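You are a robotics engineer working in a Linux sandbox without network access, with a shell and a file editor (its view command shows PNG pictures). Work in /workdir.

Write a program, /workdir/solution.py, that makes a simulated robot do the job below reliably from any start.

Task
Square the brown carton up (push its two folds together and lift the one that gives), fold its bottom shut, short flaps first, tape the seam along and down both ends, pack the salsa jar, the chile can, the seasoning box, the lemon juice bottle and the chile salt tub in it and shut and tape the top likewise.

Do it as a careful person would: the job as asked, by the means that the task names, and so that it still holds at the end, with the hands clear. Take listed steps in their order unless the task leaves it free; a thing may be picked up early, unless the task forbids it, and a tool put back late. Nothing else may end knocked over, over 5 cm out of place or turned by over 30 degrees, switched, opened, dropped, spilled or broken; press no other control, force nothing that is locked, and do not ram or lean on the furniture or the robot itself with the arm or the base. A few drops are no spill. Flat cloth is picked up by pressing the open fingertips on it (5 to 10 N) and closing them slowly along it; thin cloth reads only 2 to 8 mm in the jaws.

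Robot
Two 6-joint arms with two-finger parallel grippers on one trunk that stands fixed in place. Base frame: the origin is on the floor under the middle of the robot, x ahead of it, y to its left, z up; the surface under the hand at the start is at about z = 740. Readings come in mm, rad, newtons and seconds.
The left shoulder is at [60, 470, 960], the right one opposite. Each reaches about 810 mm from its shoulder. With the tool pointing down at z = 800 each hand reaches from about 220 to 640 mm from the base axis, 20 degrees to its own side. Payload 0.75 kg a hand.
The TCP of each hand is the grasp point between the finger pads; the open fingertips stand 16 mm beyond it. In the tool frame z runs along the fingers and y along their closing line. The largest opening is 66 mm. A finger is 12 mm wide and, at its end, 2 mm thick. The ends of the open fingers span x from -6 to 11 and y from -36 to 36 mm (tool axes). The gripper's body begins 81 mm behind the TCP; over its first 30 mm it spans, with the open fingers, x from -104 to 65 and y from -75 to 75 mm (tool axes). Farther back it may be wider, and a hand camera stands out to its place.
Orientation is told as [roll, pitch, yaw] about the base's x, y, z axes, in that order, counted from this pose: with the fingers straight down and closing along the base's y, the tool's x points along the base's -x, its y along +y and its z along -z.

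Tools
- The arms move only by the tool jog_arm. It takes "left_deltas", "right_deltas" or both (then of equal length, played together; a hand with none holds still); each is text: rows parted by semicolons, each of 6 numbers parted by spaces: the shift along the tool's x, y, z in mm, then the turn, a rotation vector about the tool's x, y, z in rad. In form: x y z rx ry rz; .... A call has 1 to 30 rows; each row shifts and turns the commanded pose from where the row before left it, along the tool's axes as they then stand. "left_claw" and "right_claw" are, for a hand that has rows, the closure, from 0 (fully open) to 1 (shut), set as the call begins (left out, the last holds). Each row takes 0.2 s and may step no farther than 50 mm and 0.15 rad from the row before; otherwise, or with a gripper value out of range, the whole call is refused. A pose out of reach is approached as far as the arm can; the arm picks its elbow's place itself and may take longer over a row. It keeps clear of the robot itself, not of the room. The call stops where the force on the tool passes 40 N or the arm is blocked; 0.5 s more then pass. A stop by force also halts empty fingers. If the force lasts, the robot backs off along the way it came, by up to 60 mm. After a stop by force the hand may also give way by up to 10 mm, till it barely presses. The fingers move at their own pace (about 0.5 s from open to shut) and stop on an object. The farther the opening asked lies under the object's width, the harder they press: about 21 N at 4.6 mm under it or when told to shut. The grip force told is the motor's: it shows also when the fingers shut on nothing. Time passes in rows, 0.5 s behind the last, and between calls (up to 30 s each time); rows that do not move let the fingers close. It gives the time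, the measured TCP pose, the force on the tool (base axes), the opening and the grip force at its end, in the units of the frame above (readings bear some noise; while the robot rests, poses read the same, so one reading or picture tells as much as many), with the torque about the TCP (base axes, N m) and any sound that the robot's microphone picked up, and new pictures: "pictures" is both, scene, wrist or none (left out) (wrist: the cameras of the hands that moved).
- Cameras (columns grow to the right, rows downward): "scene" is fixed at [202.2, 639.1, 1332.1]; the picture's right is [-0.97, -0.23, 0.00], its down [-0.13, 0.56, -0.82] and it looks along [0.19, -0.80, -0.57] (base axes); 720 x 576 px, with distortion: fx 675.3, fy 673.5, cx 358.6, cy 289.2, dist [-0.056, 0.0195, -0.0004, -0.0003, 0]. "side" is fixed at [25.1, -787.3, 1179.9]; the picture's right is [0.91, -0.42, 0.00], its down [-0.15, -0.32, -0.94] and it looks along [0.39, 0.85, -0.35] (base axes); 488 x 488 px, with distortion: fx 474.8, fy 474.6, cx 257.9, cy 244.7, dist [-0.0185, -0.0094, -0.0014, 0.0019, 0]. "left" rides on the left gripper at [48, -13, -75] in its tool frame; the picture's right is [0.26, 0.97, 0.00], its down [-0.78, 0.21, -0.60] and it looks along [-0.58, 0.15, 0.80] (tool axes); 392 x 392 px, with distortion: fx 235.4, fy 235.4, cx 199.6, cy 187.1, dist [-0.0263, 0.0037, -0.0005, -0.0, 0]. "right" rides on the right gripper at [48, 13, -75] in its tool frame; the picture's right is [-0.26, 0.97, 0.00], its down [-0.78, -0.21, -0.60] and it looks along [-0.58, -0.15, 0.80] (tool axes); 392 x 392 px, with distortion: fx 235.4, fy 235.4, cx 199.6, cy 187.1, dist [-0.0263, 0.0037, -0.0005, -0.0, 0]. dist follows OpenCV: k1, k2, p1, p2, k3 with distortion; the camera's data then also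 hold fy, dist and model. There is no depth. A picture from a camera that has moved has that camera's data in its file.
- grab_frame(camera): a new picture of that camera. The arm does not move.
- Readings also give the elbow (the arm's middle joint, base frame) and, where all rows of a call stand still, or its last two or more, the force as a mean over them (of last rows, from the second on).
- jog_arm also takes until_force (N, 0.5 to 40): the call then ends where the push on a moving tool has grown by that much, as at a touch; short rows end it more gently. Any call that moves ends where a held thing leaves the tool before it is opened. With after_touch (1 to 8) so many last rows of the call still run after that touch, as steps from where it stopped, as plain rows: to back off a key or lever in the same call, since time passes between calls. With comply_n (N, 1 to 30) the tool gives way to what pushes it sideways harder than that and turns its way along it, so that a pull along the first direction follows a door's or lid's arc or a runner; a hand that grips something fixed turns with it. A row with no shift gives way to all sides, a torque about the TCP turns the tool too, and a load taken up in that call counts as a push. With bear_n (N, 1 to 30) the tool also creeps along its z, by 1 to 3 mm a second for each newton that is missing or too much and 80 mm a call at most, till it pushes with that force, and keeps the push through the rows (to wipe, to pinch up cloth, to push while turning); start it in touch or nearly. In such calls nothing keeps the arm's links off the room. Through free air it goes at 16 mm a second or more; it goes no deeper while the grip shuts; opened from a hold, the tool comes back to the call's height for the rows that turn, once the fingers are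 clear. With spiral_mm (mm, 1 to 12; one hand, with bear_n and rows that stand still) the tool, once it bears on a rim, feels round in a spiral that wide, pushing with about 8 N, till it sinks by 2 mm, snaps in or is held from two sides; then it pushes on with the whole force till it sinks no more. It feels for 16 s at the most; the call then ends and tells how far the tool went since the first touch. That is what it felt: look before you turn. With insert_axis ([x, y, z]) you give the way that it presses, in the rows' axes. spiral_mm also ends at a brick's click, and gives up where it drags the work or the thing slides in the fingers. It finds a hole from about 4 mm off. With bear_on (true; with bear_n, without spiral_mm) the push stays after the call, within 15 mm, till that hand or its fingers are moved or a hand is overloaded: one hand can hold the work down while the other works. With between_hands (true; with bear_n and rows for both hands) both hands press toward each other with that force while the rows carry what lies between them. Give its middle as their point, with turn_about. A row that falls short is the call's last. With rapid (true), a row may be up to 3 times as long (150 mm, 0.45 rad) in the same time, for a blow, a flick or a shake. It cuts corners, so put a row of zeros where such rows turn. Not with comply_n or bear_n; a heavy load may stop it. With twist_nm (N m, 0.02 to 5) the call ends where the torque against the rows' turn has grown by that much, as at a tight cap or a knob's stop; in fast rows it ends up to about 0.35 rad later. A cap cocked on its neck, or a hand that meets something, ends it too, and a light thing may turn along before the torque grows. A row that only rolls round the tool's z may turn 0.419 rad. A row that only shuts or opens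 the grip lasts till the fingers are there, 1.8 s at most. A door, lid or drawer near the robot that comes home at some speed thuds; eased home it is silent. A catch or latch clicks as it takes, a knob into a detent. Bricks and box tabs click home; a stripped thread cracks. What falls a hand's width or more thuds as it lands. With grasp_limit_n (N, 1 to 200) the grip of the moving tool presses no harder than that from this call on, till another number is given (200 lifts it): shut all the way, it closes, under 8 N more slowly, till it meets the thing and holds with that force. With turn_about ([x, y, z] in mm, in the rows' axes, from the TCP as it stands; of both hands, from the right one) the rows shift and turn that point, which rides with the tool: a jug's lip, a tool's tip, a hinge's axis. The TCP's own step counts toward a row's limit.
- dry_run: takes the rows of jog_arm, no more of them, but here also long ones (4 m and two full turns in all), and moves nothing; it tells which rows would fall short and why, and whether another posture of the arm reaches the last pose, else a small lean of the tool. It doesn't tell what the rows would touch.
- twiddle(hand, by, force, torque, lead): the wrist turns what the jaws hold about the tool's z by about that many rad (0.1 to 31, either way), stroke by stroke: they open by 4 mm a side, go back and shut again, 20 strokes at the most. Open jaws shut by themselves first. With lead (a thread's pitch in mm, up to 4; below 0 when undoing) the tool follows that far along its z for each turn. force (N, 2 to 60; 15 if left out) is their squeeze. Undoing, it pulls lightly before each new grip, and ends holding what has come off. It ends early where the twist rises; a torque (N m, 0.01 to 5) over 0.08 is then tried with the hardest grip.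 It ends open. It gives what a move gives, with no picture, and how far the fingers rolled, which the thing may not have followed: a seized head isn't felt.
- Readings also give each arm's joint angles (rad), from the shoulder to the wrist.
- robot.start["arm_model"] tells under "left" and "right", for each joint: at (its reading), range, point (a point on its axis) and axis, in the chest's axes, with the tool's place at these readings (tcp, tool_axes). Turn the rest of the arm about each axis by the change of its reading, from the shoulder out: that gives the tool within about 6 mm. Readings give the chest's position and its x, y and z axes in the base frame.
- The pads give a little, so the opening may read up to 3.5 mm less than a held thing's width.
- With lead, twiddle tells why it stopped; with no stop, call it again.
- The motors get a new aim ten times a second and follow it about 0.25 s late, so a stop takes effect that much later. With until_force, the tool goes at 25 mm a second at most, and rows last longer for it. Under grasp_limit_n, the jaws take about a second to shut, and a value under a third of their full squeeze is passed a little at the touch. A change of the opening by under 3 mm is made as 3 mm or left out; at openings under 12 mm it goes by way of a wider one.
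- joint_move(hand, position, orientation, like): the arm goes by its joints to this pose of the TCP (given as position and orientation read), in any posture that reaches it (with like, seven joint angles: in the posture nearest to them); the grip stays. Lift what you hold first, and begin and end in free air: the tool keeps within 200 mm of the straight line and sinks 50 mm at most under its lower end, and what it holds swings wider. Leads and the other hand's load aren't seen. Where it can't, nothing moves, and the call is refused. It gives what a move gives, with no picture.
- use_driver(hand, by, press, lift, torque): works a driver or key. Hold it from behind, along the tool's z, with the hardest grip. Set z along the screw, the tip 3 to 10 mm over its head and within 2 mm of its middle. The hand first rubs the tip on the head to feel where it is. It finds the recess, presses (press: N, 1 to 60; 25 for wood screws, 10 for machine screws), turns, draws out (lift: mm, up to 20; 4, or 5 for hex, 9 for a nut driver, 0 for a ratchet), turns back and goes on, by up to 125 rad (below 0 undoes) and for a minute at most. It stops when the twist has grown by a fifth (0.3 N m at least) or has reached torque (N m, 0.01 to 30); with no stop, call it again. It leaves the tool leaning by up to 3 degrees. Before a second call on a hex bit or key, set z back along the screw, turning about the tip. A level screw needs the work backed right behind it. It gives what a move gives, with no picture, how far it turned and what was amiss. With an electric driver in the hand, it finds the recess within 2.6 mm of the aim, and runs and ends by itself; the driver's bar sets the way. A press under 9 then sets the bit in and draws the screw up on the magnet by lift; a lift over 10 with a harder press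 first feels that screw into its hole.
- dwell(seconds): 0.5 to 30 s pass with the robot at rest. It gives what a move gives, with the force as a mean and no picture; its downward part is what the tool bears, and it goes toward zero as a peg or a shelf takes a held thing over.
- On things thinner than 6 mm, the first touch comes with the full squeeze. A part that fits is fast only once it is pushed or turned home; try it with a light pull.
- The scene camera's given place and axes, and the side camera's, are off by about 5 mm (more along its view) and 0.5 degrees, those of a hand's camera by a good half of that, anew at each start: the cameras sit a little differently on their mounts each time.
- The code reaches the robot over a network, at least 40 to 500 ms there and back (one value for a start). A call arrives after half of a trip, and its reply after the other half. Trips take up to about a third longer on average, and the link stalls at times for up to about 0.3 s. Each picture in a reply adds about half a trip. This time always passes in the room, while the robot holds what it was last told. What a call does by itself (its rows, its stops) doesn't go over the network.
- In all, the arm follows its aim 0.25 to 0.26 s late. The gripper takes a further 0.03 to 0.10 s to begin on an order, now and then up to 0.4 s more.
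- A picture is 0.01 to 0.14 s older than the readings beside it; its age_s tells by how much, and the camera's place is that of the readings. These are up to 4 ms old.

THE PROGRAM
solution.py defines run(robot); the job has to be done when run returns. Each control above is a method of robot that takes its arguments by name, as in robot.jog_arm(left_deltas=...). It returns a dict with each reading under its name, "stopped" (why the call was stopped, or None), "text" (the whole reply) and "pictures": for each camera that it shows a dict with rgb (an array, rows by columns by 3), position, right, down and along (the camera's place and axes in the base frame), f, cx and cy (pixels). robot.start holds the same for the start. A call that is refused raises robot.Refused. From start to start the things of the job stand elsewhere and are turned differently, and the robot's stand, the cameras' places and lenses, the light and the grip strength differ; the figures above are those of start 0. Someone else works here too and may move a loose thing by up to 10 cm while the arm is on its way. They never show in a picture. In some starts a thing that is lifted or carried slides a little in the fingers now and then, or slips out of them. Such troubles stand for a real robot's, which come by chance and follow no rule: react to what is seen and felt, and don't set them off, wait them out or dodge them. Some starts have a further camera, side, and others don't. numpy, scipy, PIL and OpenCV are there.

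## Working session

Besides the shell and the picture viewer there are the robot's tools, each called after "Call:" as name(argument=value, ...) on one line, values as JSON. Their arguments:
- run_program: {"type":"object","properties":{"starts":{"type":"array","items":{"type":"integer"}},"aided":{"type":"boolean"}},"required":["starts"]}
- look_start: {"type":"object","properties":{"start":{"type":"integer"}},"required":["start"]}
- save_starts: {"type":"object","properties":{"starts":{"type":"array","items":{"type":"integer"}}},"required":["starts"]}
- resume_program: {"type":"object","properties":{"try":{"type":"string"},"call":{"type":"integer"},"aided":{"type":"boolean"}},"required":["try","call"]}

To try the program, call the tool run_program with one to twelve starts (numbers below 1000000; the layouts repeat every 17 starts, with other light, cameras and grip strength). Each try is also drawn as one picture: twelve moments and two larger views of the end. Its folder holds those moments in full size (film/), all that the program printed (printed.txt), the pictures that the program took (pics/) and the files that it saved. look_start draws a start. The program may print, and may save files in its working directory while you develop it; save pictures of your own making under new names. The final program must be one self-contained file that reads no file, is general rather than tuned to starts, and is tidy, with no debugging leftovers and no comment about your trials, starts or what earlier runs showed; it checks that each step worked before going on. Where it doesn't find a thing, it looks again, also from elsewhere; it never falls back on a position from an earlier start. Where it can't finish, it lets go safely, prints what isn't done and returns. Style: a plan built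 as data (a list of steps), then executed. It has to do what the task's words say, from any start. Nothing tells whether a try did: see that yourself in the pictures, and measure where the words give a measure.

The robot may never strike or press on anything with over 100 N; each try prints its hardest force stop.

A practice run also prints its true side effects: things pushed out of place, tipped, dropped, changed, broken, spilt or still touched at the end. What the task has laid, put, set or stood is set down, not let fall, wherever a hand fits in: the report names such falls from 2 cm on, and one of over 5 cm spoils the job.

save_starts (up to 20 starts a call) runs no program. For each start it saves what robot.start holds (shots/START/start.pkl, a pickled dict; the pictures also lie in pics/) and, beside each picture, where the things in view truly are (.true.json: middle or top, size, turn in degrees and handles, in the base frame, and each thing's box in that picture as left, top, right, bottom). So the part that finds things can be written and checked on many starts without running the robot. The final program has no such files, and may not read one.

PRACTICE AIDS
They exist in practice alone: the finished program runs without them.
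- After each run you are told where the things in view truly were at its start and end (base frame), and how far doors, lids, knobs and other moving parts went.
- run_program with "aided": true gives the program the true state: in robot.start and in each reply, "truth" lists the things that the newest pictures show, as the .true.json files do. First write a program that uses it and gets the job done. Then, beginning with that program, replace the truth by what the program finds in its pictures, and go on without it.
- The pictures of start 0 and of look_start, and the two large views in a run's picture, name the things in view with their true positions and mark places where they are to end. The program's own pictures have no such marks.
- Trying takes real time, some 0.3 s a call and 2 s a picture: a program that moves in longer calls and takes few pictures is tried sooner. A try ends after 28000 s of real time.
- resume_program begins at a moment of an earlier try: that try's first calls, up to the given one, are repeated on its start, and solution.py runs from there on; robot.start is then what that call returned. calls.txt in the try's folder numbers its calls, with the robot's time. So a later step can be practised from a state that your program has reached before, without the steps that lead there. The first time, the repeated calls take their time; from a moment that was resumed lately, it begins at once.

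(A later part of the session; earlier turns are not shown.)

```bash
cd /workdir && for s in 120 159 231 286; do echo "=== $s"; python3 - <<EOF
L=[l.split() for l in open('runs/135_start$s/calls.txt')]
idx=[i for i,l in enumerate(L) if l[3]=='joint_move' and i>3]
i=idx[0]
print(' | '.join(f"{l[0]} {l[1]} {l[3][:4]}" for l in L[i-22:i+40]))
print([L[i][0] for i in idx])
EOF
done
```

```text
=== 120
196 313.0 jog_ | 197 314.6 jog_ | 198 316.4 jog_ | 199 317.3 jog_ | 200 318.1 jog_ | 201 319.9 jog_ | 202 320.9 jog_ | 203 322.9 jog_ | 204 325.5 jog_ | 205 327.7 jog_ | 206 328.9 jog_ | 207 332.5 jog_ | 208 335.1 jog_ | 209 336.6 jog_ | 210 337.6 jog_ | 211 338.8 jog_ | 212 342.2 jog_ | 213 345.8 jog_ | 214 349.0 jog_ | 215 350.0 jog_ | 216 353.2 jog_ | 217 355.8 jog_ | 218 356.6 join | 219 358.3 jog_ | 220 359.1 join | 221 359.9 join | 222 360.0 grab | 223 360.2 grab | 224 361.9 jog_ | 225 362.0 grab | 226 362.2 grab | 227 369.6 jog_ | 228 371.6 jog_ | 229 371.7 grab | 230 371.9 grab | 231 372.0 grab | 232 385.9 jog_ | 233 387.1 jog_ | 234 387.2 grab | 235 392.1 jog_ | 236 392.2 grab | 237 393.7 jog_ | 238 395.3 jog_ | 239 395.4 grab | 240 395.6 grab | 241 395.7 grab | 242 418.5 jog_ | 243 419.7 jog_ | 244 419.8 grab | 245 425.0 jog_ | 246 426.4 jog_ | 247 426.5 grab | 248 426.7 grab | 249 426.9 grab | 250 437.1 jog_ | 251 438.9 jog_ | 252 439.0 grab | 253 441.7 jog_ | 254 441.8 grab | 255 447.9 jog_ | 256 451.5 jog_ | 257 451.6 grab
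['218', '220', '221', '326', '328', '338', '340', '441', '443', '445', '447', '553', '555', '557', '559', '664', '666', '668', '670', '775', '777', '779', '781', '886', '888', '890', '892']
=== 159
598 1274.1 jog_ | 599 1275.9 jog_ | 600 1277.9 jog_ | 601 1280.3 jog_ | 602 1282.5 jog_ | 603 1283.8 jog_ | 604 1286.2 jog_ | 605 1289.0 jog_ | 606 1291.9 jog_ | 607 1293.5 jog_ | 608 1297.3 jog_ | 609 1300.3 jog_ | 610 1302.6 jog_ | 611 1303.8 jog_ | 612 1305.4 jog_ | 613 1309.1 jog_ | 614 1312.9 jog_ | 615 1316.3 jog_ | 616 1317.7 jog_ | 617 1321.0 jog_ | 618 1323.8 jog_ | 619 1326.8 jog_ | 620 1328.0 join | 621 1329.7 jog_ | 622 1330.9 join | 623 1332.1 join | 624 1332.6 grab | 625 1333.4 grab | 626 1335.9 jog_ | 627 1336.3 grab | 628 1337.1 grab | 629 1341.7 jog_ | 630 1344.4 jog_ | 631 1344.9 grab | 632 1345.7 grab | 633 1346.5 grab | 634 1358.3 jog_ | 635 1360.8 jog_ | 636 1361.3 grab | 637 1363.2 jog_ | 638 1363.7 grab | 639 1368.5 jog_ | 640 1369.7 join | 641 1371.1 jog_ | 642 1372.3 join | 643 1374.3 jog_ | 644 1374.8 grab | 645 1375.6 grab | 646 1378.1 jog_ | 647 1378.6 grab | 648 1380.8 jog_ | 649 1381.3 grab | 650 1382.1 grab | 651 1384.7 jog_ | 652 1385.2 grab | 653 1387.8 jog_ | 654 1388.3 grab | 655 1393.1 jog_ | 656 1393.7 grab | 657 1398.5 jog_ | 658 1399.0 grab | 659 1403.9 jog_
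['620', '622', '623', '640', '642', '663', '665', '683', '685', '703', '705', '761', '763', '780', '782', '796', '798', '815', '817', '831', '833']
=== 231
239 399.0 jog_ | 240 400.8 jog_ | 241 402.4 jog_ | 242 402.4 grab | 243 402.5 grab | 244 404.8 jog_ | 245 407.6 jog_ | 246 410.6 jog_ | 247 411.9 jog_ | 248 418.1 jog_ | 249 420.1 jog_ | 250 421.7 jog_ | 251 421.7 grab | 252 421.9 grab | 253 425.8 jog_ | 254 425.9 grab | 255 427.1 jog_ | 256 428.5 jog_ | 257 429.9 jog_ | 258 432.0 jog_ | 259 434.4 jog_ | 260 436.0 jog_ | 261 436.8 join | 262 437.9 jog_ | 263 438.7 join | 264 439.5 join | 265 439.6 grab | 266 439.7 grab | 267 441.3 jog_ | 268 441.4 grab | 269 441.4 grab | 270 446.4 jog_ | 271 448.6 jog_ | 272 448.6 grab | 273 448.7 grab | 274 448.8 grab | 275 478.4 jog_ | 276 480.2 jog_ | 277 480.2 grab | 278 481.9 jog_ | 279 481.9 grab | 280 489.5 jog_ | 281 489.5 grab | 282 490.8 jog_ | 283 492.1 jog_ | 284 493.7 jog_ | 285 498.1 jog_ | 286 499.8 jog_ | 287 501.6 jog_ | 288 502.8 jog_ | 289 505.8 jog_ | 290 508.2 jog_ | 291 508.2 grab | 292 510.6 jog_ | 293 510.7 grab | 294 513.0 jog_ | 295 513.7 jog_ | 296 515.1 jog_ | 297 516.7 jog_ | 298 518.4 jog_ | 299 519.2 jog_ | 300 520.0 jog_
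['261', '263', '264', '604', '606']
=== 286
196 346.3 jog_ | 197 348.2 jog_ | 198 348.4 grab | 199 351.3 jog_ | 200 351.5 grab | 201 354.2 jog_ | 202 355.1 jog_ | 203 356.9 jog_ | 204 358.6 jog_ | 205 360.7 jog_ | 206 361.6 jog_ | 207 362.5 jog_ | 208 364.5 jog_ | 209 365.4 jog_ | 210 367.5 jog_ | 211 370.0 jog_ | 212 372.3 jog_ | 213 373.8 jog_ | 214 377.5 jog_ | 215 380.6 jog_ | 216 383.1 jog_ | 217 385.9 jog_ | 218 386.8 join | 219 389.4 jog_ | 220 390.3 join | 221 391.2 join | 222 391.5 grab | 223 391.8 grab | 224 393.8 jog_ | 225 394.1 grab | 226 394.4 grab | 227 402.2 jog_ | 228 404.8 jog_ | 229 405.0 grab | 230 405.3 grab | 231 405.6 grab | 232 421.0 jog_ | 233 422.3 jog_ | 234 422.5 grab | 235 424.1 jog_ | 236 424.3 grab | 237 430.3 jog_ | 238 430.5 grab | 239 432.0 jog_ | 240 433.5 jog_ | 241 435.0 jog_ | 242 441.8 jog_ | 243 445.5 jog_ | 244 446.6 jog_ | 245 449.7 jog_ | 246 450.9 jog_ | 247 453.7 jog_ | 248 453.9 grab | 249 454.2 grab | 250 454.5 grab | 251 478.8 jog_ | 252 480.4 jog_ | 253 480.6 grab | 254 482.4 jog_ | 255 482.6 grab | 256 489.2 jog_ | 257 489.4 grab
['218', '220', '221', '508', '509', '511', '549', '551', '563', '565', '581', '583', '600', '602', '618', '620', '632', '634', '650', '652', '664', '666', '682', '684', '696', '698', '714', '716', '728', '730']
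```

```bash
cd /workdir && cat dev/mm.py; cat runs/135_start159/pics/200_*.json | head -c 900; echo; ls runs/135_start159/pics | grep png | tail -130 | tr '\n' ' '
```

```text
"""mm.py cols width file... -> /tmp/m.png"""
import sys
from PIL import Image,ImageDraw
c,w=int(sys.argv[1]),int(sys.argv[2]); I=[Image.open(f).convert('RGB') for f in sys.argv[3:]]
I=[i.resize((w,int(w*i.size[1]/i.size[0])),Image.LANCZOS) for i in I]; h=max(i.size[1] for i in I)
M=Image.new('RGB',(w*c,h*((len(I)+c-1)//c)))
for k,i in enumerate(I): ImageDraw.Draw(i).text((3,3),sys.argv[3+k].split('/')[-1],fill=(0,255,255)); M.paste(i,(w*(k%c),h*(k//c)))
M.save('/tmp/m.png')

434_right.png 444_left.png 446_left.png 456_right.png 466_left.png 468_left.png 479_right.png 489_left.png 491_left.png 500_right.png 511_left.png 513_right.png 525_left.png 536_right.png 542_left.png 543_right.png 561_left.png 562_right.png 574_left.png 575_right.png 577_right.png 588_left.png 590_left.png 617_right.png 620_left.png 621_right.png 623_right.png 629_left.png 630_right.png 638_left.png 639_right.png 641_right.png 653_left.png 655_left.png 683_scene.png 684_side.png 686_left.png 687_right.png 690_right.png 691_scene.png 692_side.png 695_right.png 697_right.png 703_left.png 704_right.png 706_right.png 708_left.png 709_right.png 711_right.png 713_right.png 715_right.png 717_right.png 719_right.png 725_scene.png 726_side.png 728_left.png 729_right.png 731_right.png 733_right.png 735_right.png 737_right.png 739_right.png 745_scene.png 746_side.png 748_left.png 749_right.png 751_right.png 753_right.png 755_right.png 757_right.png 759_right.png 765_scene.png 766_side.png 768_left.png 769_right.png 771_right.png 773_right.png 776_right.png 777_scene.png 778_side.png 781_right.png 783_right.png 786_right.png 787_scene.png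 788_side.png 791_left.png 792_scene.png 793_side.png 796_left.png 798_left.png 801_left.png 802_scene.png 803_side.png 806_right.png 808_right.png 811_right.png 812_scene.png 813_side.png 816_right.png 818_right.png 823_scene.png 824_side.png 826_left.png 827_right.png 830_right.png 831_scene.png 832_side.png 835_right.png 837_right.png 843_right.png 846_right.png 847_scene.png 848_side.png 851_right.png 853_right.png 858_scene.png 859_side.png 861_left.png 862_right.png 865_right.png 866_scene.png 867_side.png 870_right.png 872_right.png 878_right.png 881_right.png 882_scene.png 883_side.png 886_right.png 888_right.png cat: 'runs/135_start159/pics/200_*.json': No such file or directory
```

```bash
cd /workdir/runs/135_start159/pics && python3 ../../../dev/mm.py 4 400 683_scene.png 690_right.png 695_right.png 697_right.png 725_scene.png 711_right.png 745_scene.png 765_scene.png 777_scene.png 787_scene.png 802_scene.png 823_scene.png && cp /tmp/m.png /tmp/m159.png; cd ../../135_start120/pics; ls | grep png | sed -n 48,75p | tr '\n' ' '
```

```text
211_right.png 213_right.png 225_left.png 227_left.png 259_scene.png 260_side.png 262_left.png 263_right.png 266_right.png 267_scene.png 268_side.png 271_right.png 274_right.png 277_right.png 278_scene.png 279_side.png 283_right.png 286_left.png 287_scene.png 288_side.png 291_left.png 293_left.png 297_left.png 298_scene.png 299_side.png 302_left.png 304_left.png 308_left.png 
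```

View /tmp/m159.png

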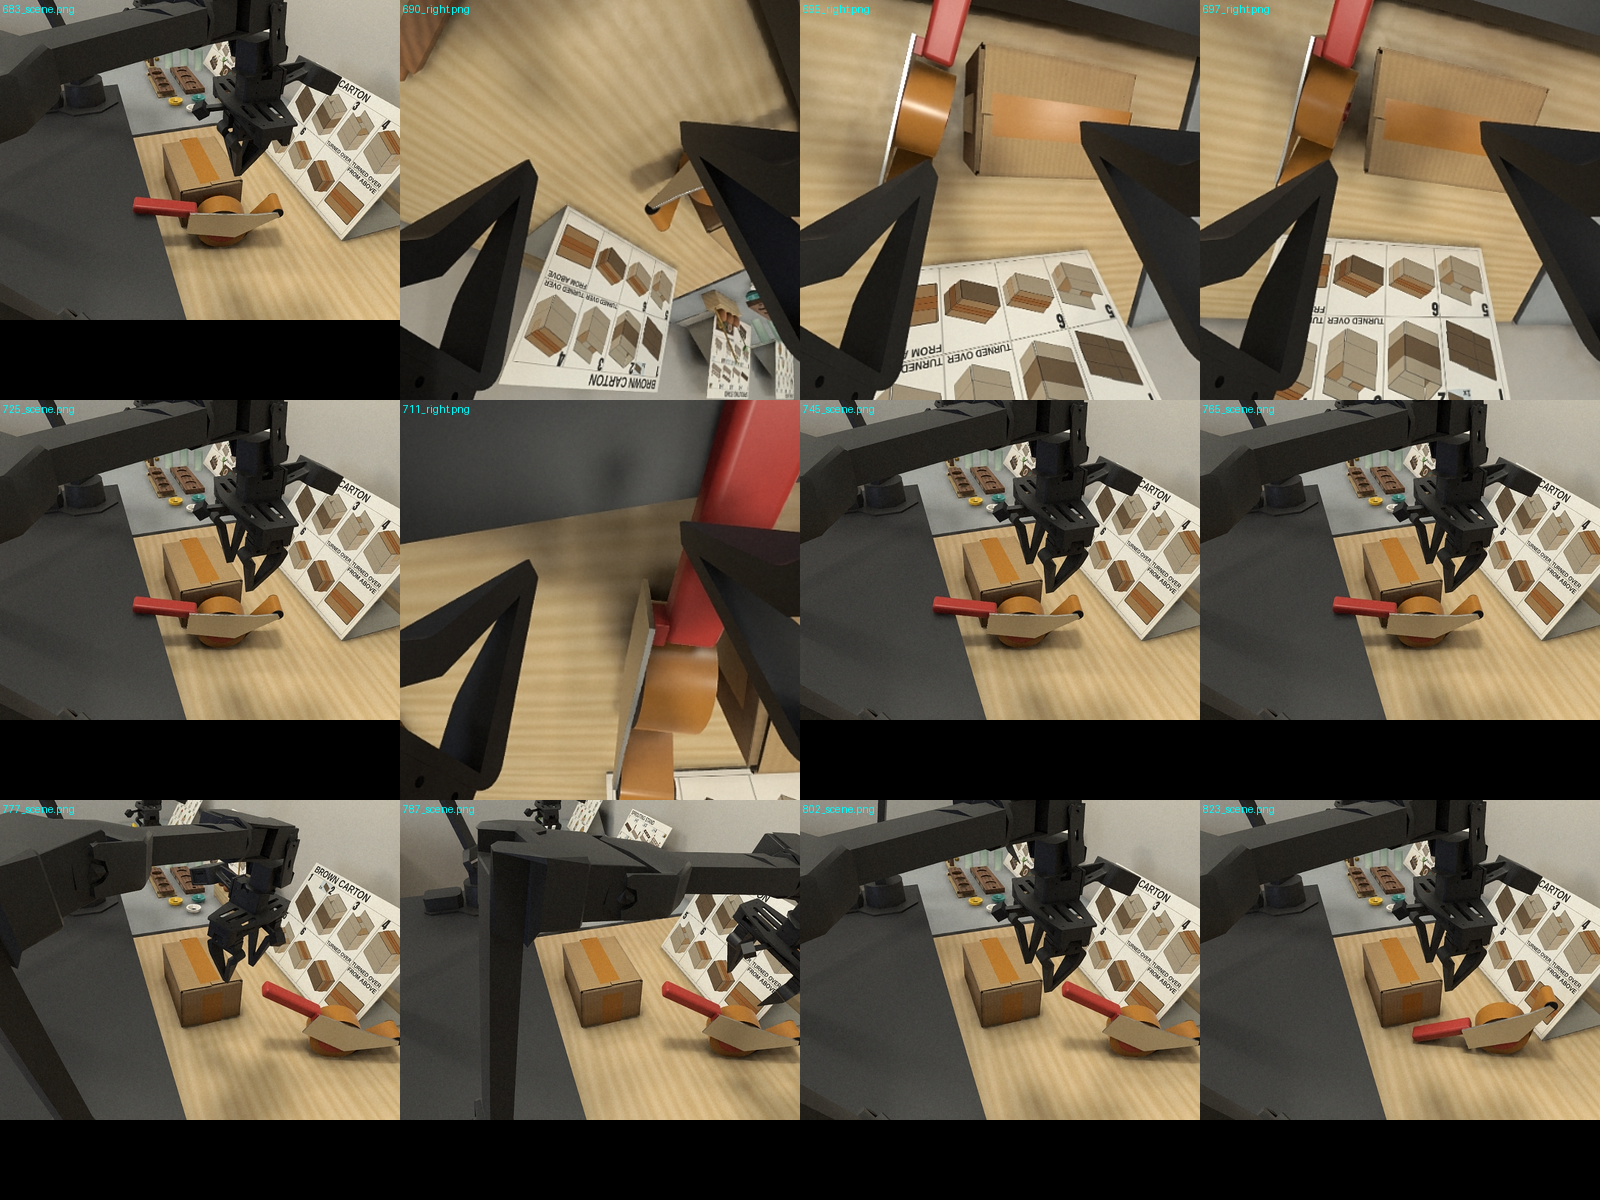

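```bash
cd /workdir; cat src/c_view.py; sed -n 1,60p src/e_fit.py; cat src/b_kin.py; cat runs/135_start159/pics/695_right.json; echo; cat dev/fk.py dev/try.py; ls runs/124*/ | head -30; grep -n "LEDGE\b.*=\|LEDGE_Z.*=\|^PALM\|TABLE_Z.*=" src/*.py | head
```

```text
class Picture:
    """One picture with its camera's lens and its place as told."""

    def __init__(self, camera, data, joints, cast):
        self.camera, self.joints, self.cast = camera, joints, cast
        self.rgb = np.ascontiguousarray(data['rgb'])
        u, _, vt = np.linalg.svd(np.column_stack([data['right'], data['down'], data['along']]))
        self.told = (np.array(data['position'], float), u @ vt)
        self.focal = np.array([data['f'], data.get('fy', data['f'])], float)
        self.middle = np.array([data['cx'], data['cy']], float)
        self.lens = np.array(data.get('dist', np.zeros(5)), float)
        self.size = np.array(self.rgb.shape[1::-1])
        logs = np.log(cv2.GaussianBlur(self.rgb.astype(np.float32), (0, 0), 0.8) + 10)
        r, g, b = logs[..., 0], logs[..., 1], logs[..., 2]
        self.tones = np.dstack([(r + g + b) / 3, r - g, g - b])
        self.blind = np.zeros(self.rgb.shape[:2], np.uint8)

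    def project(self, points, pose):
        """Pixels of points, and their depths."""
        local = (points - pose[0]) @ pose[1]
        depth = local[..., 2]
        x, y = local[..., 0] / np.maximum(depth, 1), local[..., 1] / np.maximum(depth, 1)
        k1, k2, p1, p2, k3 = self.lens
        rr = np.minimum(x * x + y * y, 2.5)
        gain = 1 + rr * (k1 + rr * (k2 + rr * k3))
        bent = np.stack([x * gain + 2 * p1 * x * y + p2 * (rr + 2 * x * x),
                         y * gain + p1 * (rr + 2 * y * y) + 2 * p2 * x * y], -1)
        return bent * self.focal + self.middle, depth

    def rays(self, pixels, pose):
        matrix = np.array([[self.focal[0], 0, self.middle[0]], [0, self.focal[1], self.middle[1]], [0, 0, 1]])
        flat = cv2.undistortPoints(np.asarray(pixels, float).reshape(-1, 1, 2), matrix, self.lens).reshape(-1, 2)
        rays = np.c_[flat, np.ones(len(flat))] @ pose[1].T
        return rays / np.linalg.norm(rays, axis=1, keepdims=True)

    def sample(self, image, pixels):
        """Values of an image at pixels (rows by columns by 2)."""
        pixels = np.clip(pixels, -5, 2000).astype(np.float32)
        return cv2.remap(image, pixels[..., 0], pixels[..., 1], cv2.INTER_LINEAR, borderMode=cv2.BORDER_REPLICATE)

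    def shows(self, pixels, depth, border=3):
        """Which pixels lie in the picture and not behind the fingers."""
        inside = (depth > 60) & ((pixels >= border) & (pixels < self.size - border)).all(-1)
        at = np.clip(pixels, 0, self.size - 1).astype(int)
        return inside & (self.blind[at[..., 1], at[..., 0]] == 0)

    def hide(self, points, pose, margin):
        """Mark what a convex body with these corners covers."""
        pixels, depth = self.project(points, pose)
        pixels = pixels[depth > 8]
        if len(pixels) > 2:
            hull = cv2.convexHull(np.clip(pixels, -3000, 3000).astype(np.int32))
            cv2.fillConvexPoly(self.blind, hull, 1)
            cv2.polylines(self.blind, [hull], True, 1, 2 * margin)

    def edge_maps(self, reach):
        """For eight directions, how much an edge runs that way near each pixel."""
        across, down = (cv2.Sobel(self.tones, -1, *order) * np.float32([0.25, 0.6, 0.25]) for order in ((1, 0), (0, 1)))
        maps = []
        for angle in np.arange(8) * np.pi / 8:
            strength = ((down * np.cos(angle) - across * np.sin(angle)) ** 2).sum(-1).astype(np.float32)
            maps.append(strength / (strength + 0.1 ** 2))
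        disc = cv2.getStructuringElement(cv2.MORPH_ELLIPSE, (2 * reach + 1,) * 2)
        maps = [cv2.blur(cv2.dilate(np.maximum(maps[k] - maps[k - 4], 0), disc), (reach + 1,) * 2) for k in range(8)]
        return np.array(maps)

    def share(self, colour):
        """For each pixel, how surely it has a colour (0 to 1)."""
        red, yellow = self.tones[..., 1] - self.cast[0], self.tones[..., 2] - self.cast[1]
        shares = {'red': lambda: ramp(red - yellow, 0.1, 0.4) * ramp(red, 0.35, 0.6),
                  'orange': lambda: ramp(red, 0.32, 0.45) * ramp(yellow, 0.48, 0.72),
                  'yellow': lambda: ramp(yellow - red, 0.28, 0.52) * ramp(red, -0.15, 0.0),
                  'gold': lambda: np.maximum(self.share('yellow'), ramp(self.tones[..., 0], 5.38, 5.48)),
                  'green': lambda: ramp(red, 0.05, -0.2) * ramp(yellow, 0.15, 0.35),
                  'blue': lambda: ramp(red + yellow, 0.1, -0.25),
                  'black': lambda: ramp(np.abs(red - 0.06) + np.abs(yellow - 0.1), 0.4, 0.22) * ramp(self.tones[..., 0], 4.9, 4.6),
                  'grey': lambda: 0.8 * ramp(np.abs(red - 0.05) + np.abs(yellow - 0.11), 0.27, 0.15),
                  'brown': lambda: ramp(red + yellow, 0.31, 0.43) * ramp(red + yellow, 1.15, 0.85)
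                  * ramp(np.abs(yellow - red - 0.14), 0.38, 0.18)}
        return shares[colour]()

    def evidence(self, colour):
        """For each pixel: 1 where it has a colour, below 0 where it is wood, card or ledge, 0 where it tells nothing."""
        against = np.maximum(self.share('brown'), 0 if colour in ('black', 'grey') else 0.35 * self.share('black'))
        found = 1.3 * self.share('orange') - 0.2 * against if colour == 'glossy tape' else self.share(colour) - against
        return (found * (self.blind == 0)).astype(np.float32)


def row_sums(image):
    return np.cumsum(np.pad(image, 1), axis=1, dtype=np.float32)


def sum_within(sums, pixels):
    """The sum of an image, given by its row sums, over the convex hull of some pixels."""
    hull = cv2.convexHull(np.clip(pixels, -400, 1200).astype(np.float32))[:, 0]
    sides = np.roll(hull, -1, axis=0) - hull
    points = (hull[:, None] + sides[:, None] * ((np.arange(12) + 0.5) / 12)[:, None] + [0.5, 1]).astype(np.float32)
    return float(cv2.remap(sums, points[..., 0], points[..., 1], cv2.INTER_LINEAR, borderMode=cv2.BORDER_REPLICATE).mean(1) @ sides[:, 1])
class Calibration:
    """What the readings are off by: each joint's zero and each camera's seat."""
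    SLOTS = {'left': slice(0, 12), 'right': slice(12, 24), 'scene': slice(24, 30), 'side': slice(30, 36)}
    SPREAD = np.array(([0.04] * 6 + [3.0] * 3 + [0.006] * 3) * 2 + ([6.0] * 3 + [0.009] * 3) * 2)

    def __init__(self, linkages):
        self.linkages = linkages
        self.value, self.weight = np.zeros(36), np.diag(self.SPREAD ** -2)

    def zero(self, hand):
        return self.value[self.SLOTS[hand]][:6]

    def camera(self, picture, value=None):
        """Where a picture was truly taken from."""
        value = (self.value if value is None else value)[self.SLOTS[picture.camera]]
        place, frame = picture.told
        if picture.joints is not None:
            read, true = (self.linkages[picture.camera].pose(picture.joints + k * value[:6]) for k in (0, 1))
            swing = true[1] @ read[1].T
            place, frame = true[0] + swing @ (place - read[0]), swing @ frame
        return shifted((place, frame), value[-6:])

    def effect(self, picture):
        """How a camera moves, in its own axes, with each of the values."""
        pose, effect = self.camera(picture), np.zeros((6, 36))
        for k in range(36)[self.SLOTS[picture.camera]]:
            step = self.SPREAD[k] * 1e-3
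            other = self.camera(picture, self.value + step * np.eye(36)[k])
            effect[:, k] = np.r_[(other[0] - pose[0]) @ pose[1], turn_of(pose[1].T @ other[1])] / step
        return effect


class Fit:
    """The carton, and with it the calibration, fitted to the edges in some pictures.

    `spread` names what is free of the carton, with how far it may be off. Each picture has a small slip of its own.
    """
    SLIP = np.array([0.8] * 3 + [0.003] * 3)
    NUDGE = np.array([0.05] * 3 + [1e-4] * 3)

    def __init__(self, calibration, pictures, carton, spread):
        self.calibration, self.pictures, self.carton, self.spread = calibration, pictures, carton, spread
        self.moved, self.value = np.zeros(len(spread)), calibration.value.copy()
        self.slips = np.zeros((len(pictures), 6))
        self.effects = [calibration.effect(picture) for picture in pictures]
        self.scores, self.counts, self.weight = np.zeros(len(pictures)), np.zeros(len(pictures)), None

    def pose(self, k):
        return shifted(self.calibration.camera(self.pictures[k], self.value), self.slips[k])

    def across(self, outline, points, pose):
        """How far points lie from an outline's own, in pixels along its normals."""
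        return ((outline.picture.project(points, pose)[0] - outline.pixels) * outline.normal).sum(1)

    def camera_slopes(self, outline, plates, pose):
        points = outline.points(plates)
        return np.column_stack([self.across(outline, points, shifted(pose, step))
                                for step in np.diag(self.NUDGE)]) / self.NUDGE

    def swivel(self, k, limit):
class Linkage:
    """Geometry of one arm: waist, shoulder, elbow, forearm roll, wrist pitch and wrist roll."""
    UPPER = np.array([59.55, 0.0, 300.0])
    FORE = 300.0
    HAND = 199.8
    FLANGE = np.array([[0.0, 0.0, 1.0], [0.0, 1.0, 0.0], [-1.0, 0.0, 0.0]])
    JOINTS = [0, 1, 3, 4, 5, 6]

    def __init__(self, hand, start):
        model = start['arm_model'][hand]
        self.side = SIDE[hand]
        self.shoulder = np.array(model['point'][1]) + np.round(start['chest position'])
        self.limits = np.array(model['range'])[self.JOINTS]

    def links(self, q):
        """Elbow, wrist, TCP and tool axes."""
        upper = about(2, self.side * q[0]) @ about(1, q[1])
        elbow = self.shoulder + upper @ self.UPPER
        fore = upper @ about(1, q[2] - np.pi / 2)
        wrist = elbow + fore[:, 0] * self.FORE
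        tool = fore @ about(0, self.side * q[3]) @ about(1, q[4]) @ about(0, self.side * q[5]) @ self.FLANGE
        return elbow, wrist, wrist + tool[:, 2] * self.HAND, tool

    def pose(self, q):
        return self.links(q)[2:]

    def postures(self, pose):
        """The joint angles that give a pose, whatever the limits: none, or one for each way of the wrist."""
        w = pose[0] - self.HAND * pose[1][:, 2] - self.shoulder
        span, upper = norm(w), norm(self.UPPER)
        if not 120 < span < upper + self.FORE - 0.5:
            return []
        slope = np.arctan2(np.hypot(w[0], w[1]), w[2])
        first = slope - np.arccos((upper ** 2 + span ** 2 - self.FORE ** 2) / (2 * upper * span))
        second = slope + np.arccos((self.FORE ** 2 + span ** 2 - upper ** 2) / (2 * self.FORE * span))
        waist, lift = np.arctan2(w[1], w[0]), first - np.arctan2(self.UPPER[0], self.UPPER[2])
        m = (about(2, waist) @ about(1, second - np.pi / 2)).T @ pose[1] @ self.FLANGE.T
        return [np.array([self.side * waist, lift, second - lift, self.side * np.arctan2(s * m[1, 0], -s * m[2, 0]),
                          s * np.arccos(np.clip(m[0, 0], -1, 1)), self.side * np.arctan2(s * m[0, 1], s * m[0, 2])])
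                for s in (1, -1)]

    def nearest(self, pose, q):
        """The joint angles for a pose that lie nearest to q, or None."""
        found = [q + wrap(other - q, 2 * np.pi) for other in self.postures(pose)]
        return min(found, key=lambda other: np.abs(other - q).sum()) if found else None

    def room(self, q):
        """How far (rad) a posture is from the limits, the stretched elbow and the straight wrist."""
        return min((q - self.limits[:, 0]).min(), (self.limits[:, 1] - q).min(), abs(q[4]), q[2] - 0.2)

    def posture(self, pose):
        """The joint angles for a pose with the wrist bent the usual way, or None."""
        found = self.postures(pose)
        return found[0] if found else None

    def eased(self, q):
        """Much the same posture with the elbow well bent: a stretched arm reads its friction as a great force."""
        return q + max(0.8 - q[2], 0) * np.array([0, -0.5, 1, 0, -0.5, 0])

    def jacobian(self, q, point):
        """How a point given in the tool's axes moves with each joint (mm per rad)."""
        places = [place + frame @ point for place, frame in map(self.pose, [q, *(q + np.eye(6) * 1e-5)])]
        return (np.array(places[1:]) - places[0]).T / 1e-5


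def finger_points(gap, side, backs=(0, 60, 85), across=(-1, 1)):
    """Points that span one finger, in the tool's axes."""
    return np.array([(x * min(6 + 0.38 * back, 28), side * (gap / 2 + y), 16 - back) for back in backs for x in across
                     for y in (0.1 * min(back, 60), 2 + 0.42 * min(back, 60))])


PALM = {hand: [Block((0, 0, -80.5), (22, 75, 11.5)), Block((54.5, 13 * SIDE[hand], -77.5), (10.5, 10, 11.5)),
               Block((-67, 0, -109), (45, 33, 20)), Block((0, 0, -161), (35, 32, 69))] for hand in HANDS}
PALM_POINTS = {hand: np.vstack([block.skin(16) for block in PALM[hand]]) for hand in HANDS}


def hand_points(hand, gap):
    """Points all over a hand, in the tool's axes."""
    return np.vstack([finger_points(gap, side, range(0, 85, 7), (-1, 0, 1)) for side in (-1, 1)] + [PALM_POINTS[hand]])
{"position": [318.8, -160.1, 1126.8], "right": [-0.1229, 0.9373, 0.3263], "down": [0.9507, 0.0167, 0.3098], "along": [0.2849, 0.3483, -0.8931], "f": 235.4, "cx": 199.6, "cy": 187.1, "fy": 235.4, "dist": [-0.0263, 0.0037, -0.0005, -0.0, 0], "model": "radial", "age_s": 0.033}
"""kinematic stand-in for checking reach and routes"""
import sys; sys.path.insert(0,'/workdir/dev')
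from harness import *
class Fake:
    fake=1
    class Refused(Exception): pass
    def __init__(s,n,job=None):
        s.start=pickle.load(open(f'/workdir/shots/{n%17}/start.pkl','rb')); s.r=dict(s.start); s.K={h:Linkage(h,s.start) for h in HANDS}
        s.q={h:np.array(s.r[h+'_joint angles'])[Linkage.JOINTS] for h in HANDS}; s.sag=np.array([0,-15,-7,0,0,0])/1e3
        if job:
            s.job=job; s.q={h:a.read for h,a in job[0].arms.items()}
            for h,a in job[0].arms.items(): s.r[h+'_joint angles']=list(np.insert(a.read,2,0)); s.r[h+'_finger_gap']=a.gap; a.told=a.read+s.sag
            s.start=dict(s.r)
    def jog_arm(s,**k):
        for h in HANDS:
            if h+'_deltas' in k:
                q=s.q[h]+s.sag; P=s.K[h].pose(q); rows=k[h+'_deltas'].split(';'); m=3 if k.get('rapid') else 1
                for row in rows:
                    v=np.array(row.split(),float); assert norm(v[:3])<=50*m and norm(v[3:])<=.15*m; P=shifted(P,v); q=s.K[h].nearest(P,q)
                s.q[h]=q-s.sag; s.r[h+'_joint angles']=list(np.insert(s.q[h],2,0))
                if h+'_claw' in k: s.r[h+'_finger_gap']=66*(1-k[h+'_claw'])
        s.r['time_s']+=.2*len(rows)+.7; return dict(s.r)
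    def joint_move(s,**k): return dict(s.r)
    def dwell(s,seconds): s.r['time_s']+=seconds; return dict(s.r)
    def grab_frame(s,camera): s.r['time_s']+=.4; return dict(pictures=s.r['pictures'])
"""kinematic dry run of solution.py from a saved job: python3 dev/try.py RUN [TIME]"""
exec(open('/workdir/dev/fk.py').read())
sys.path.insert(0,'/workdir'); os.chdir('/tmp')
run=sys.argv[1]; J=load(run,float(sys.argv[2]) if len(sys.argv)>2 else None); n=int(glob.glob(f'/workdir/runs/{run}*')[0].split('start')[1])
import solution
B.Job.observe=lambda s,*a,**k:types.SimpleNamespace(pictures=[]); B.taped=lambda *a:True; B.Thing.find=lambda *a,**k:True; B.measure_gun=lambda *a:1999; solution.gun_st=lambda *a:0
B.Job.locate=lambda s,*a,**k:types.SimpleNamespace(score=lambda:1,counts=np.ones(1)*999,carton=s.carton)
_j=Fake.jog_arm
def jog(s,**k):
    g={h:s.r[h+'_finger_gap'] for h in HANDS}; _j(s,**k); job=J[0]
    for h in HANDS:
        if k.get(h+'_claw')==1:
            a=job.arms[h]
            if a.cargo or k.get('grasp_limit_n') in(13,15,200): s.r[h+'_finger_gap']=g[h]
            for t in [job.gun,*job.groceries.values()]:
                if t.name in job.rig.things and min(b.distance(a.target[0]) for b in t.blocks())<6: s.r[h+'_finger_gap']=t.grip
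    return dict(s.r)
Fake.jog_arm=jog
solution.run(Fake(n,J))
calls.txt
film.png
job_00036.8.npy
job_00036.8.pkl
job_00163.4.npy
job_00163.4.pkl
job_00269.9.npy
job_00269.9.pkl
job_00380.0.npy
job_00380.0.pkl
job_00476.5.npy
job_00476.5.pkl
log.pkl
printed.txt
seen_00036.8.pkl
seen_00163.4.pkl
seen_00269.9.pkl
seen_00380.0.pkl
seen_00476.5.pkl
solution.py
src/a_math.py:159:TABLE_Z, LEDGE_Z = 740.0, 833.0
src/a_math.py:160:LEDGE = Block((-135, 0, 808), (300, 600, 25))
src/b_kin.py:72:PALM = {hand: [Block((0, 0, -80.5), (22, 75, 11.5)), Block((54.5, 13 * SIDE[hand], -77.5), (10.5, 10, 11.5)),
src/b_kin.py:74:PALM_POINTS = {hand: np.vstack([block.skin(16) for block in PALM[hand]]) for hand in HANDS}
src/g_things.py:92:    def find(self, views, floor=TABLE_Z, near=None, taken=(), enough=0.4):
src/i_fallen.py:5:    return job.rig.workable(hand, poses, but=(*beside(job, lying), 'ledge' if lying.foot[2] == LEDGE_Z else 'table'), room=0.1) or -99.0
src/k_fold.py:34:        goal = Carton(np.array([305.0, -40.0, TABLE_Z + 123.5]), axes(AHEAD, x=heading(-90)), job.carton.angles)
```

```bash
cd /workdir/runs/135_start120/pics && python3 ../../../dev/mm.py 4 400 259_scene.png 260_side.png 266_right.png 271_right.png 274_right.png 277_right.png 283_right.png $(ls | grep right.png | awk -F_ '$1>300 && $1<345' | head -5) && cp /tmp/m.png /tmp/m120.png; cat /workdir/src/a_math.py | sed -n 1,160p
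```

```text
import contextlib
import itertools
import re

import cv2
import numpy as np
from scipy.optimize import minimize
from scipy.spatial.transform import Rotation

UP = np.array([0.0, 0.0, 1.0])
AHEAD = np.array([1.0, 0.0, 0.0])
HANDS = ('left', 'right')
SIDE = {'left': -1, 'right': 1}
OTHER = {'left': 'right', 'right': 'left'}
TOOL_AT_REST = np.diag([-1.0, 1.0, -1.0])


class Trouble(Exception):
    """A step did not work."""


def rad(degrees):
    return np.radians(degrees)


def unit(v):
    v = np.asarray(v, float)
    return v / np.linalg.norm(v)


def norm(v):
    return float(np.linalg.norm(v))


def cross(a, b):
    return np.array([a[1] * b[2] - a[2] * b[1], a[2] * b[0] - a[0] * b[2], a[0] * b[1] - a[1] * b[0]])


def turn(vector):
    """Rotation matrix of a rotation vector."""
    return cv2.Rodrigues(np.asarray(vector, float))[0]


def turn_of(matrix):
    """Rotation vector of a rotation matrix."""
    return Rotation.from_matrix(matrix).as_rotvec()


def about(axis, angle):
    """Rotation matrix about the x, y or z axis (0, 1, 2)."""
    c, s = np.cos(angle), np.sin(angle)
    i, j = (axis + 1) % 3, (axis + 2) % 3
    m = np.eye(3)
    m[i, i], m[i, j], m[j, i], m[j, j] = c, -s, s, c
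    return m


def heading(degrees):
    return np.array([np.cos(rad(degrees)), np.sin(rad(degrees)), 0.0])


def mix(a, b, degrees):
    """The direction that lies so many degrees from a toward b."""
    return np.cos(rad(degrees)) * np.asarray(a) + np.sin(rad(degrees)) * np.asarray(b)


def wrap(degrees, period=360):
    return (degrees + period / 2) % period - period / 2


def axes(z, x=None, y=None):
    """Axes with this z, and with x or y as near to the given one as can be."""
    z = unit(z)
    if x is None:
        x = cross(y, z)
    x = unit(x - z * np.dot(x, z))
    return np.column_stack([x, cross(z, x), z])


def line(a, b, step=30.0, swing=0.1, count=None):
    """Poses from a (left out) to b, evenly spaced."""
    w = turn_of(a[1].T @ b[1])
    count = count or max(1, int(np.ceil(max(norm(b[0] - a[0]) / step, norm(w) / swing))))
    return [(a[0] + (b[0] - a[0]) * k / count, a[1] @ turn(w * k / count)) for k in range(1, count + 1)]


def shifted(pose, change):
    """A pose moved along and turned about its own axes."""
    return pose[0] + pose[1] @ change[:3], pose[1] @ turn(change[3:])


def raised(pose, by):
    return pose[0] + np.asarray(by) * (UP if np.isscalar(by) else 1), pose[1]


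def backed(pose, by):
    """A tool's pose drawn back along its fingers."""
    return pose[0] - by * pose[1][:, 2], pose[1]


def tip_at(point, frame, side=0.0):
    """The tool's pose that brings the fingertips, or the tip that lies so far along the tool's y, to a point."""
    return point - frame @ [0.0, side, 16.0], frame


def level(v):
    return np.array([v[0], v[1], 0.0])


def bearing(v):
    return float(np.degrees(np.arctan2(v[1], v[0])))


def ramp(values, zero, one):
    return np.clip((values - zero) / (one - zero), 0, 1)


def require(condition, trouble):
    if not condition:
        raise Trouble(trouble)


class Block:
    """A box whose upright edges may be rounded, up to a cylinder."""

    def __init__(self, middle, half, frame=np.eye(3), rounding=0.0):
        self.middle, self.half = np.array(middle, float), np.array(half, float)
        self.frame, self.rounding = frame, rounding

    def distance(self, points):
        d = np.abs((points - self.middle) @ self.frame) - self.half
        x, y = d[..., 0] + self.rounding, d[..., 1] + self.rounding
        flat = np.hypot(np.maximum(x, 0), np.maximum(y, 0)) + np.minimum(np.maximum(x, y), 0) - self.rounding
        return np.hypot(np.maximum(flat, 0), np.maximum(d[..., 2], 0)) + np.minimum(np.maximum(flat, d[..., 2]), 0)

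    def moved(self, place, frame):
        return Block(place + frame @ self.middle, self.half, frame @ self.frame, self.rounding)

    def corners(self):
        return self.middle + (np.array(list(itertools.product((-1, 1), repeat=3))) * self.half) @ self.frame.T

    def skin(self, spacing):
        """Points all over the box's faces."""
        grid = np.array(list(itertools.product(*[np.linspace(-1, 1, int(2 * h / spacing) + 2) for h in self.half])))
        return self.middle + (grid[np.abs(grid).max(1) == 1] * self.half) @ self.frame.T


def least_distance(points, blocks, least=100.0):
    """The least distance between some points and some blocks, if it is under a bound; else that bound."""
    low, high = points.min(0), points.max(0)
    for block in blocks:
        extent = np.abs(block.frame) @ block.half + max(least, 0)
        if (block.middle - extent < high).all() and (block.middle + extent > low).all():
            near = points[(np.abs(points - block.middle) < extent).all(1)]
            least = min(least, block.distance(near).min()) if len(near) else least
    return least


TABLE_Z, LEDGE_Z = 740.0, 833.0
LEDGE = Block((-135, 0, 808), (300, 600, 25))
```

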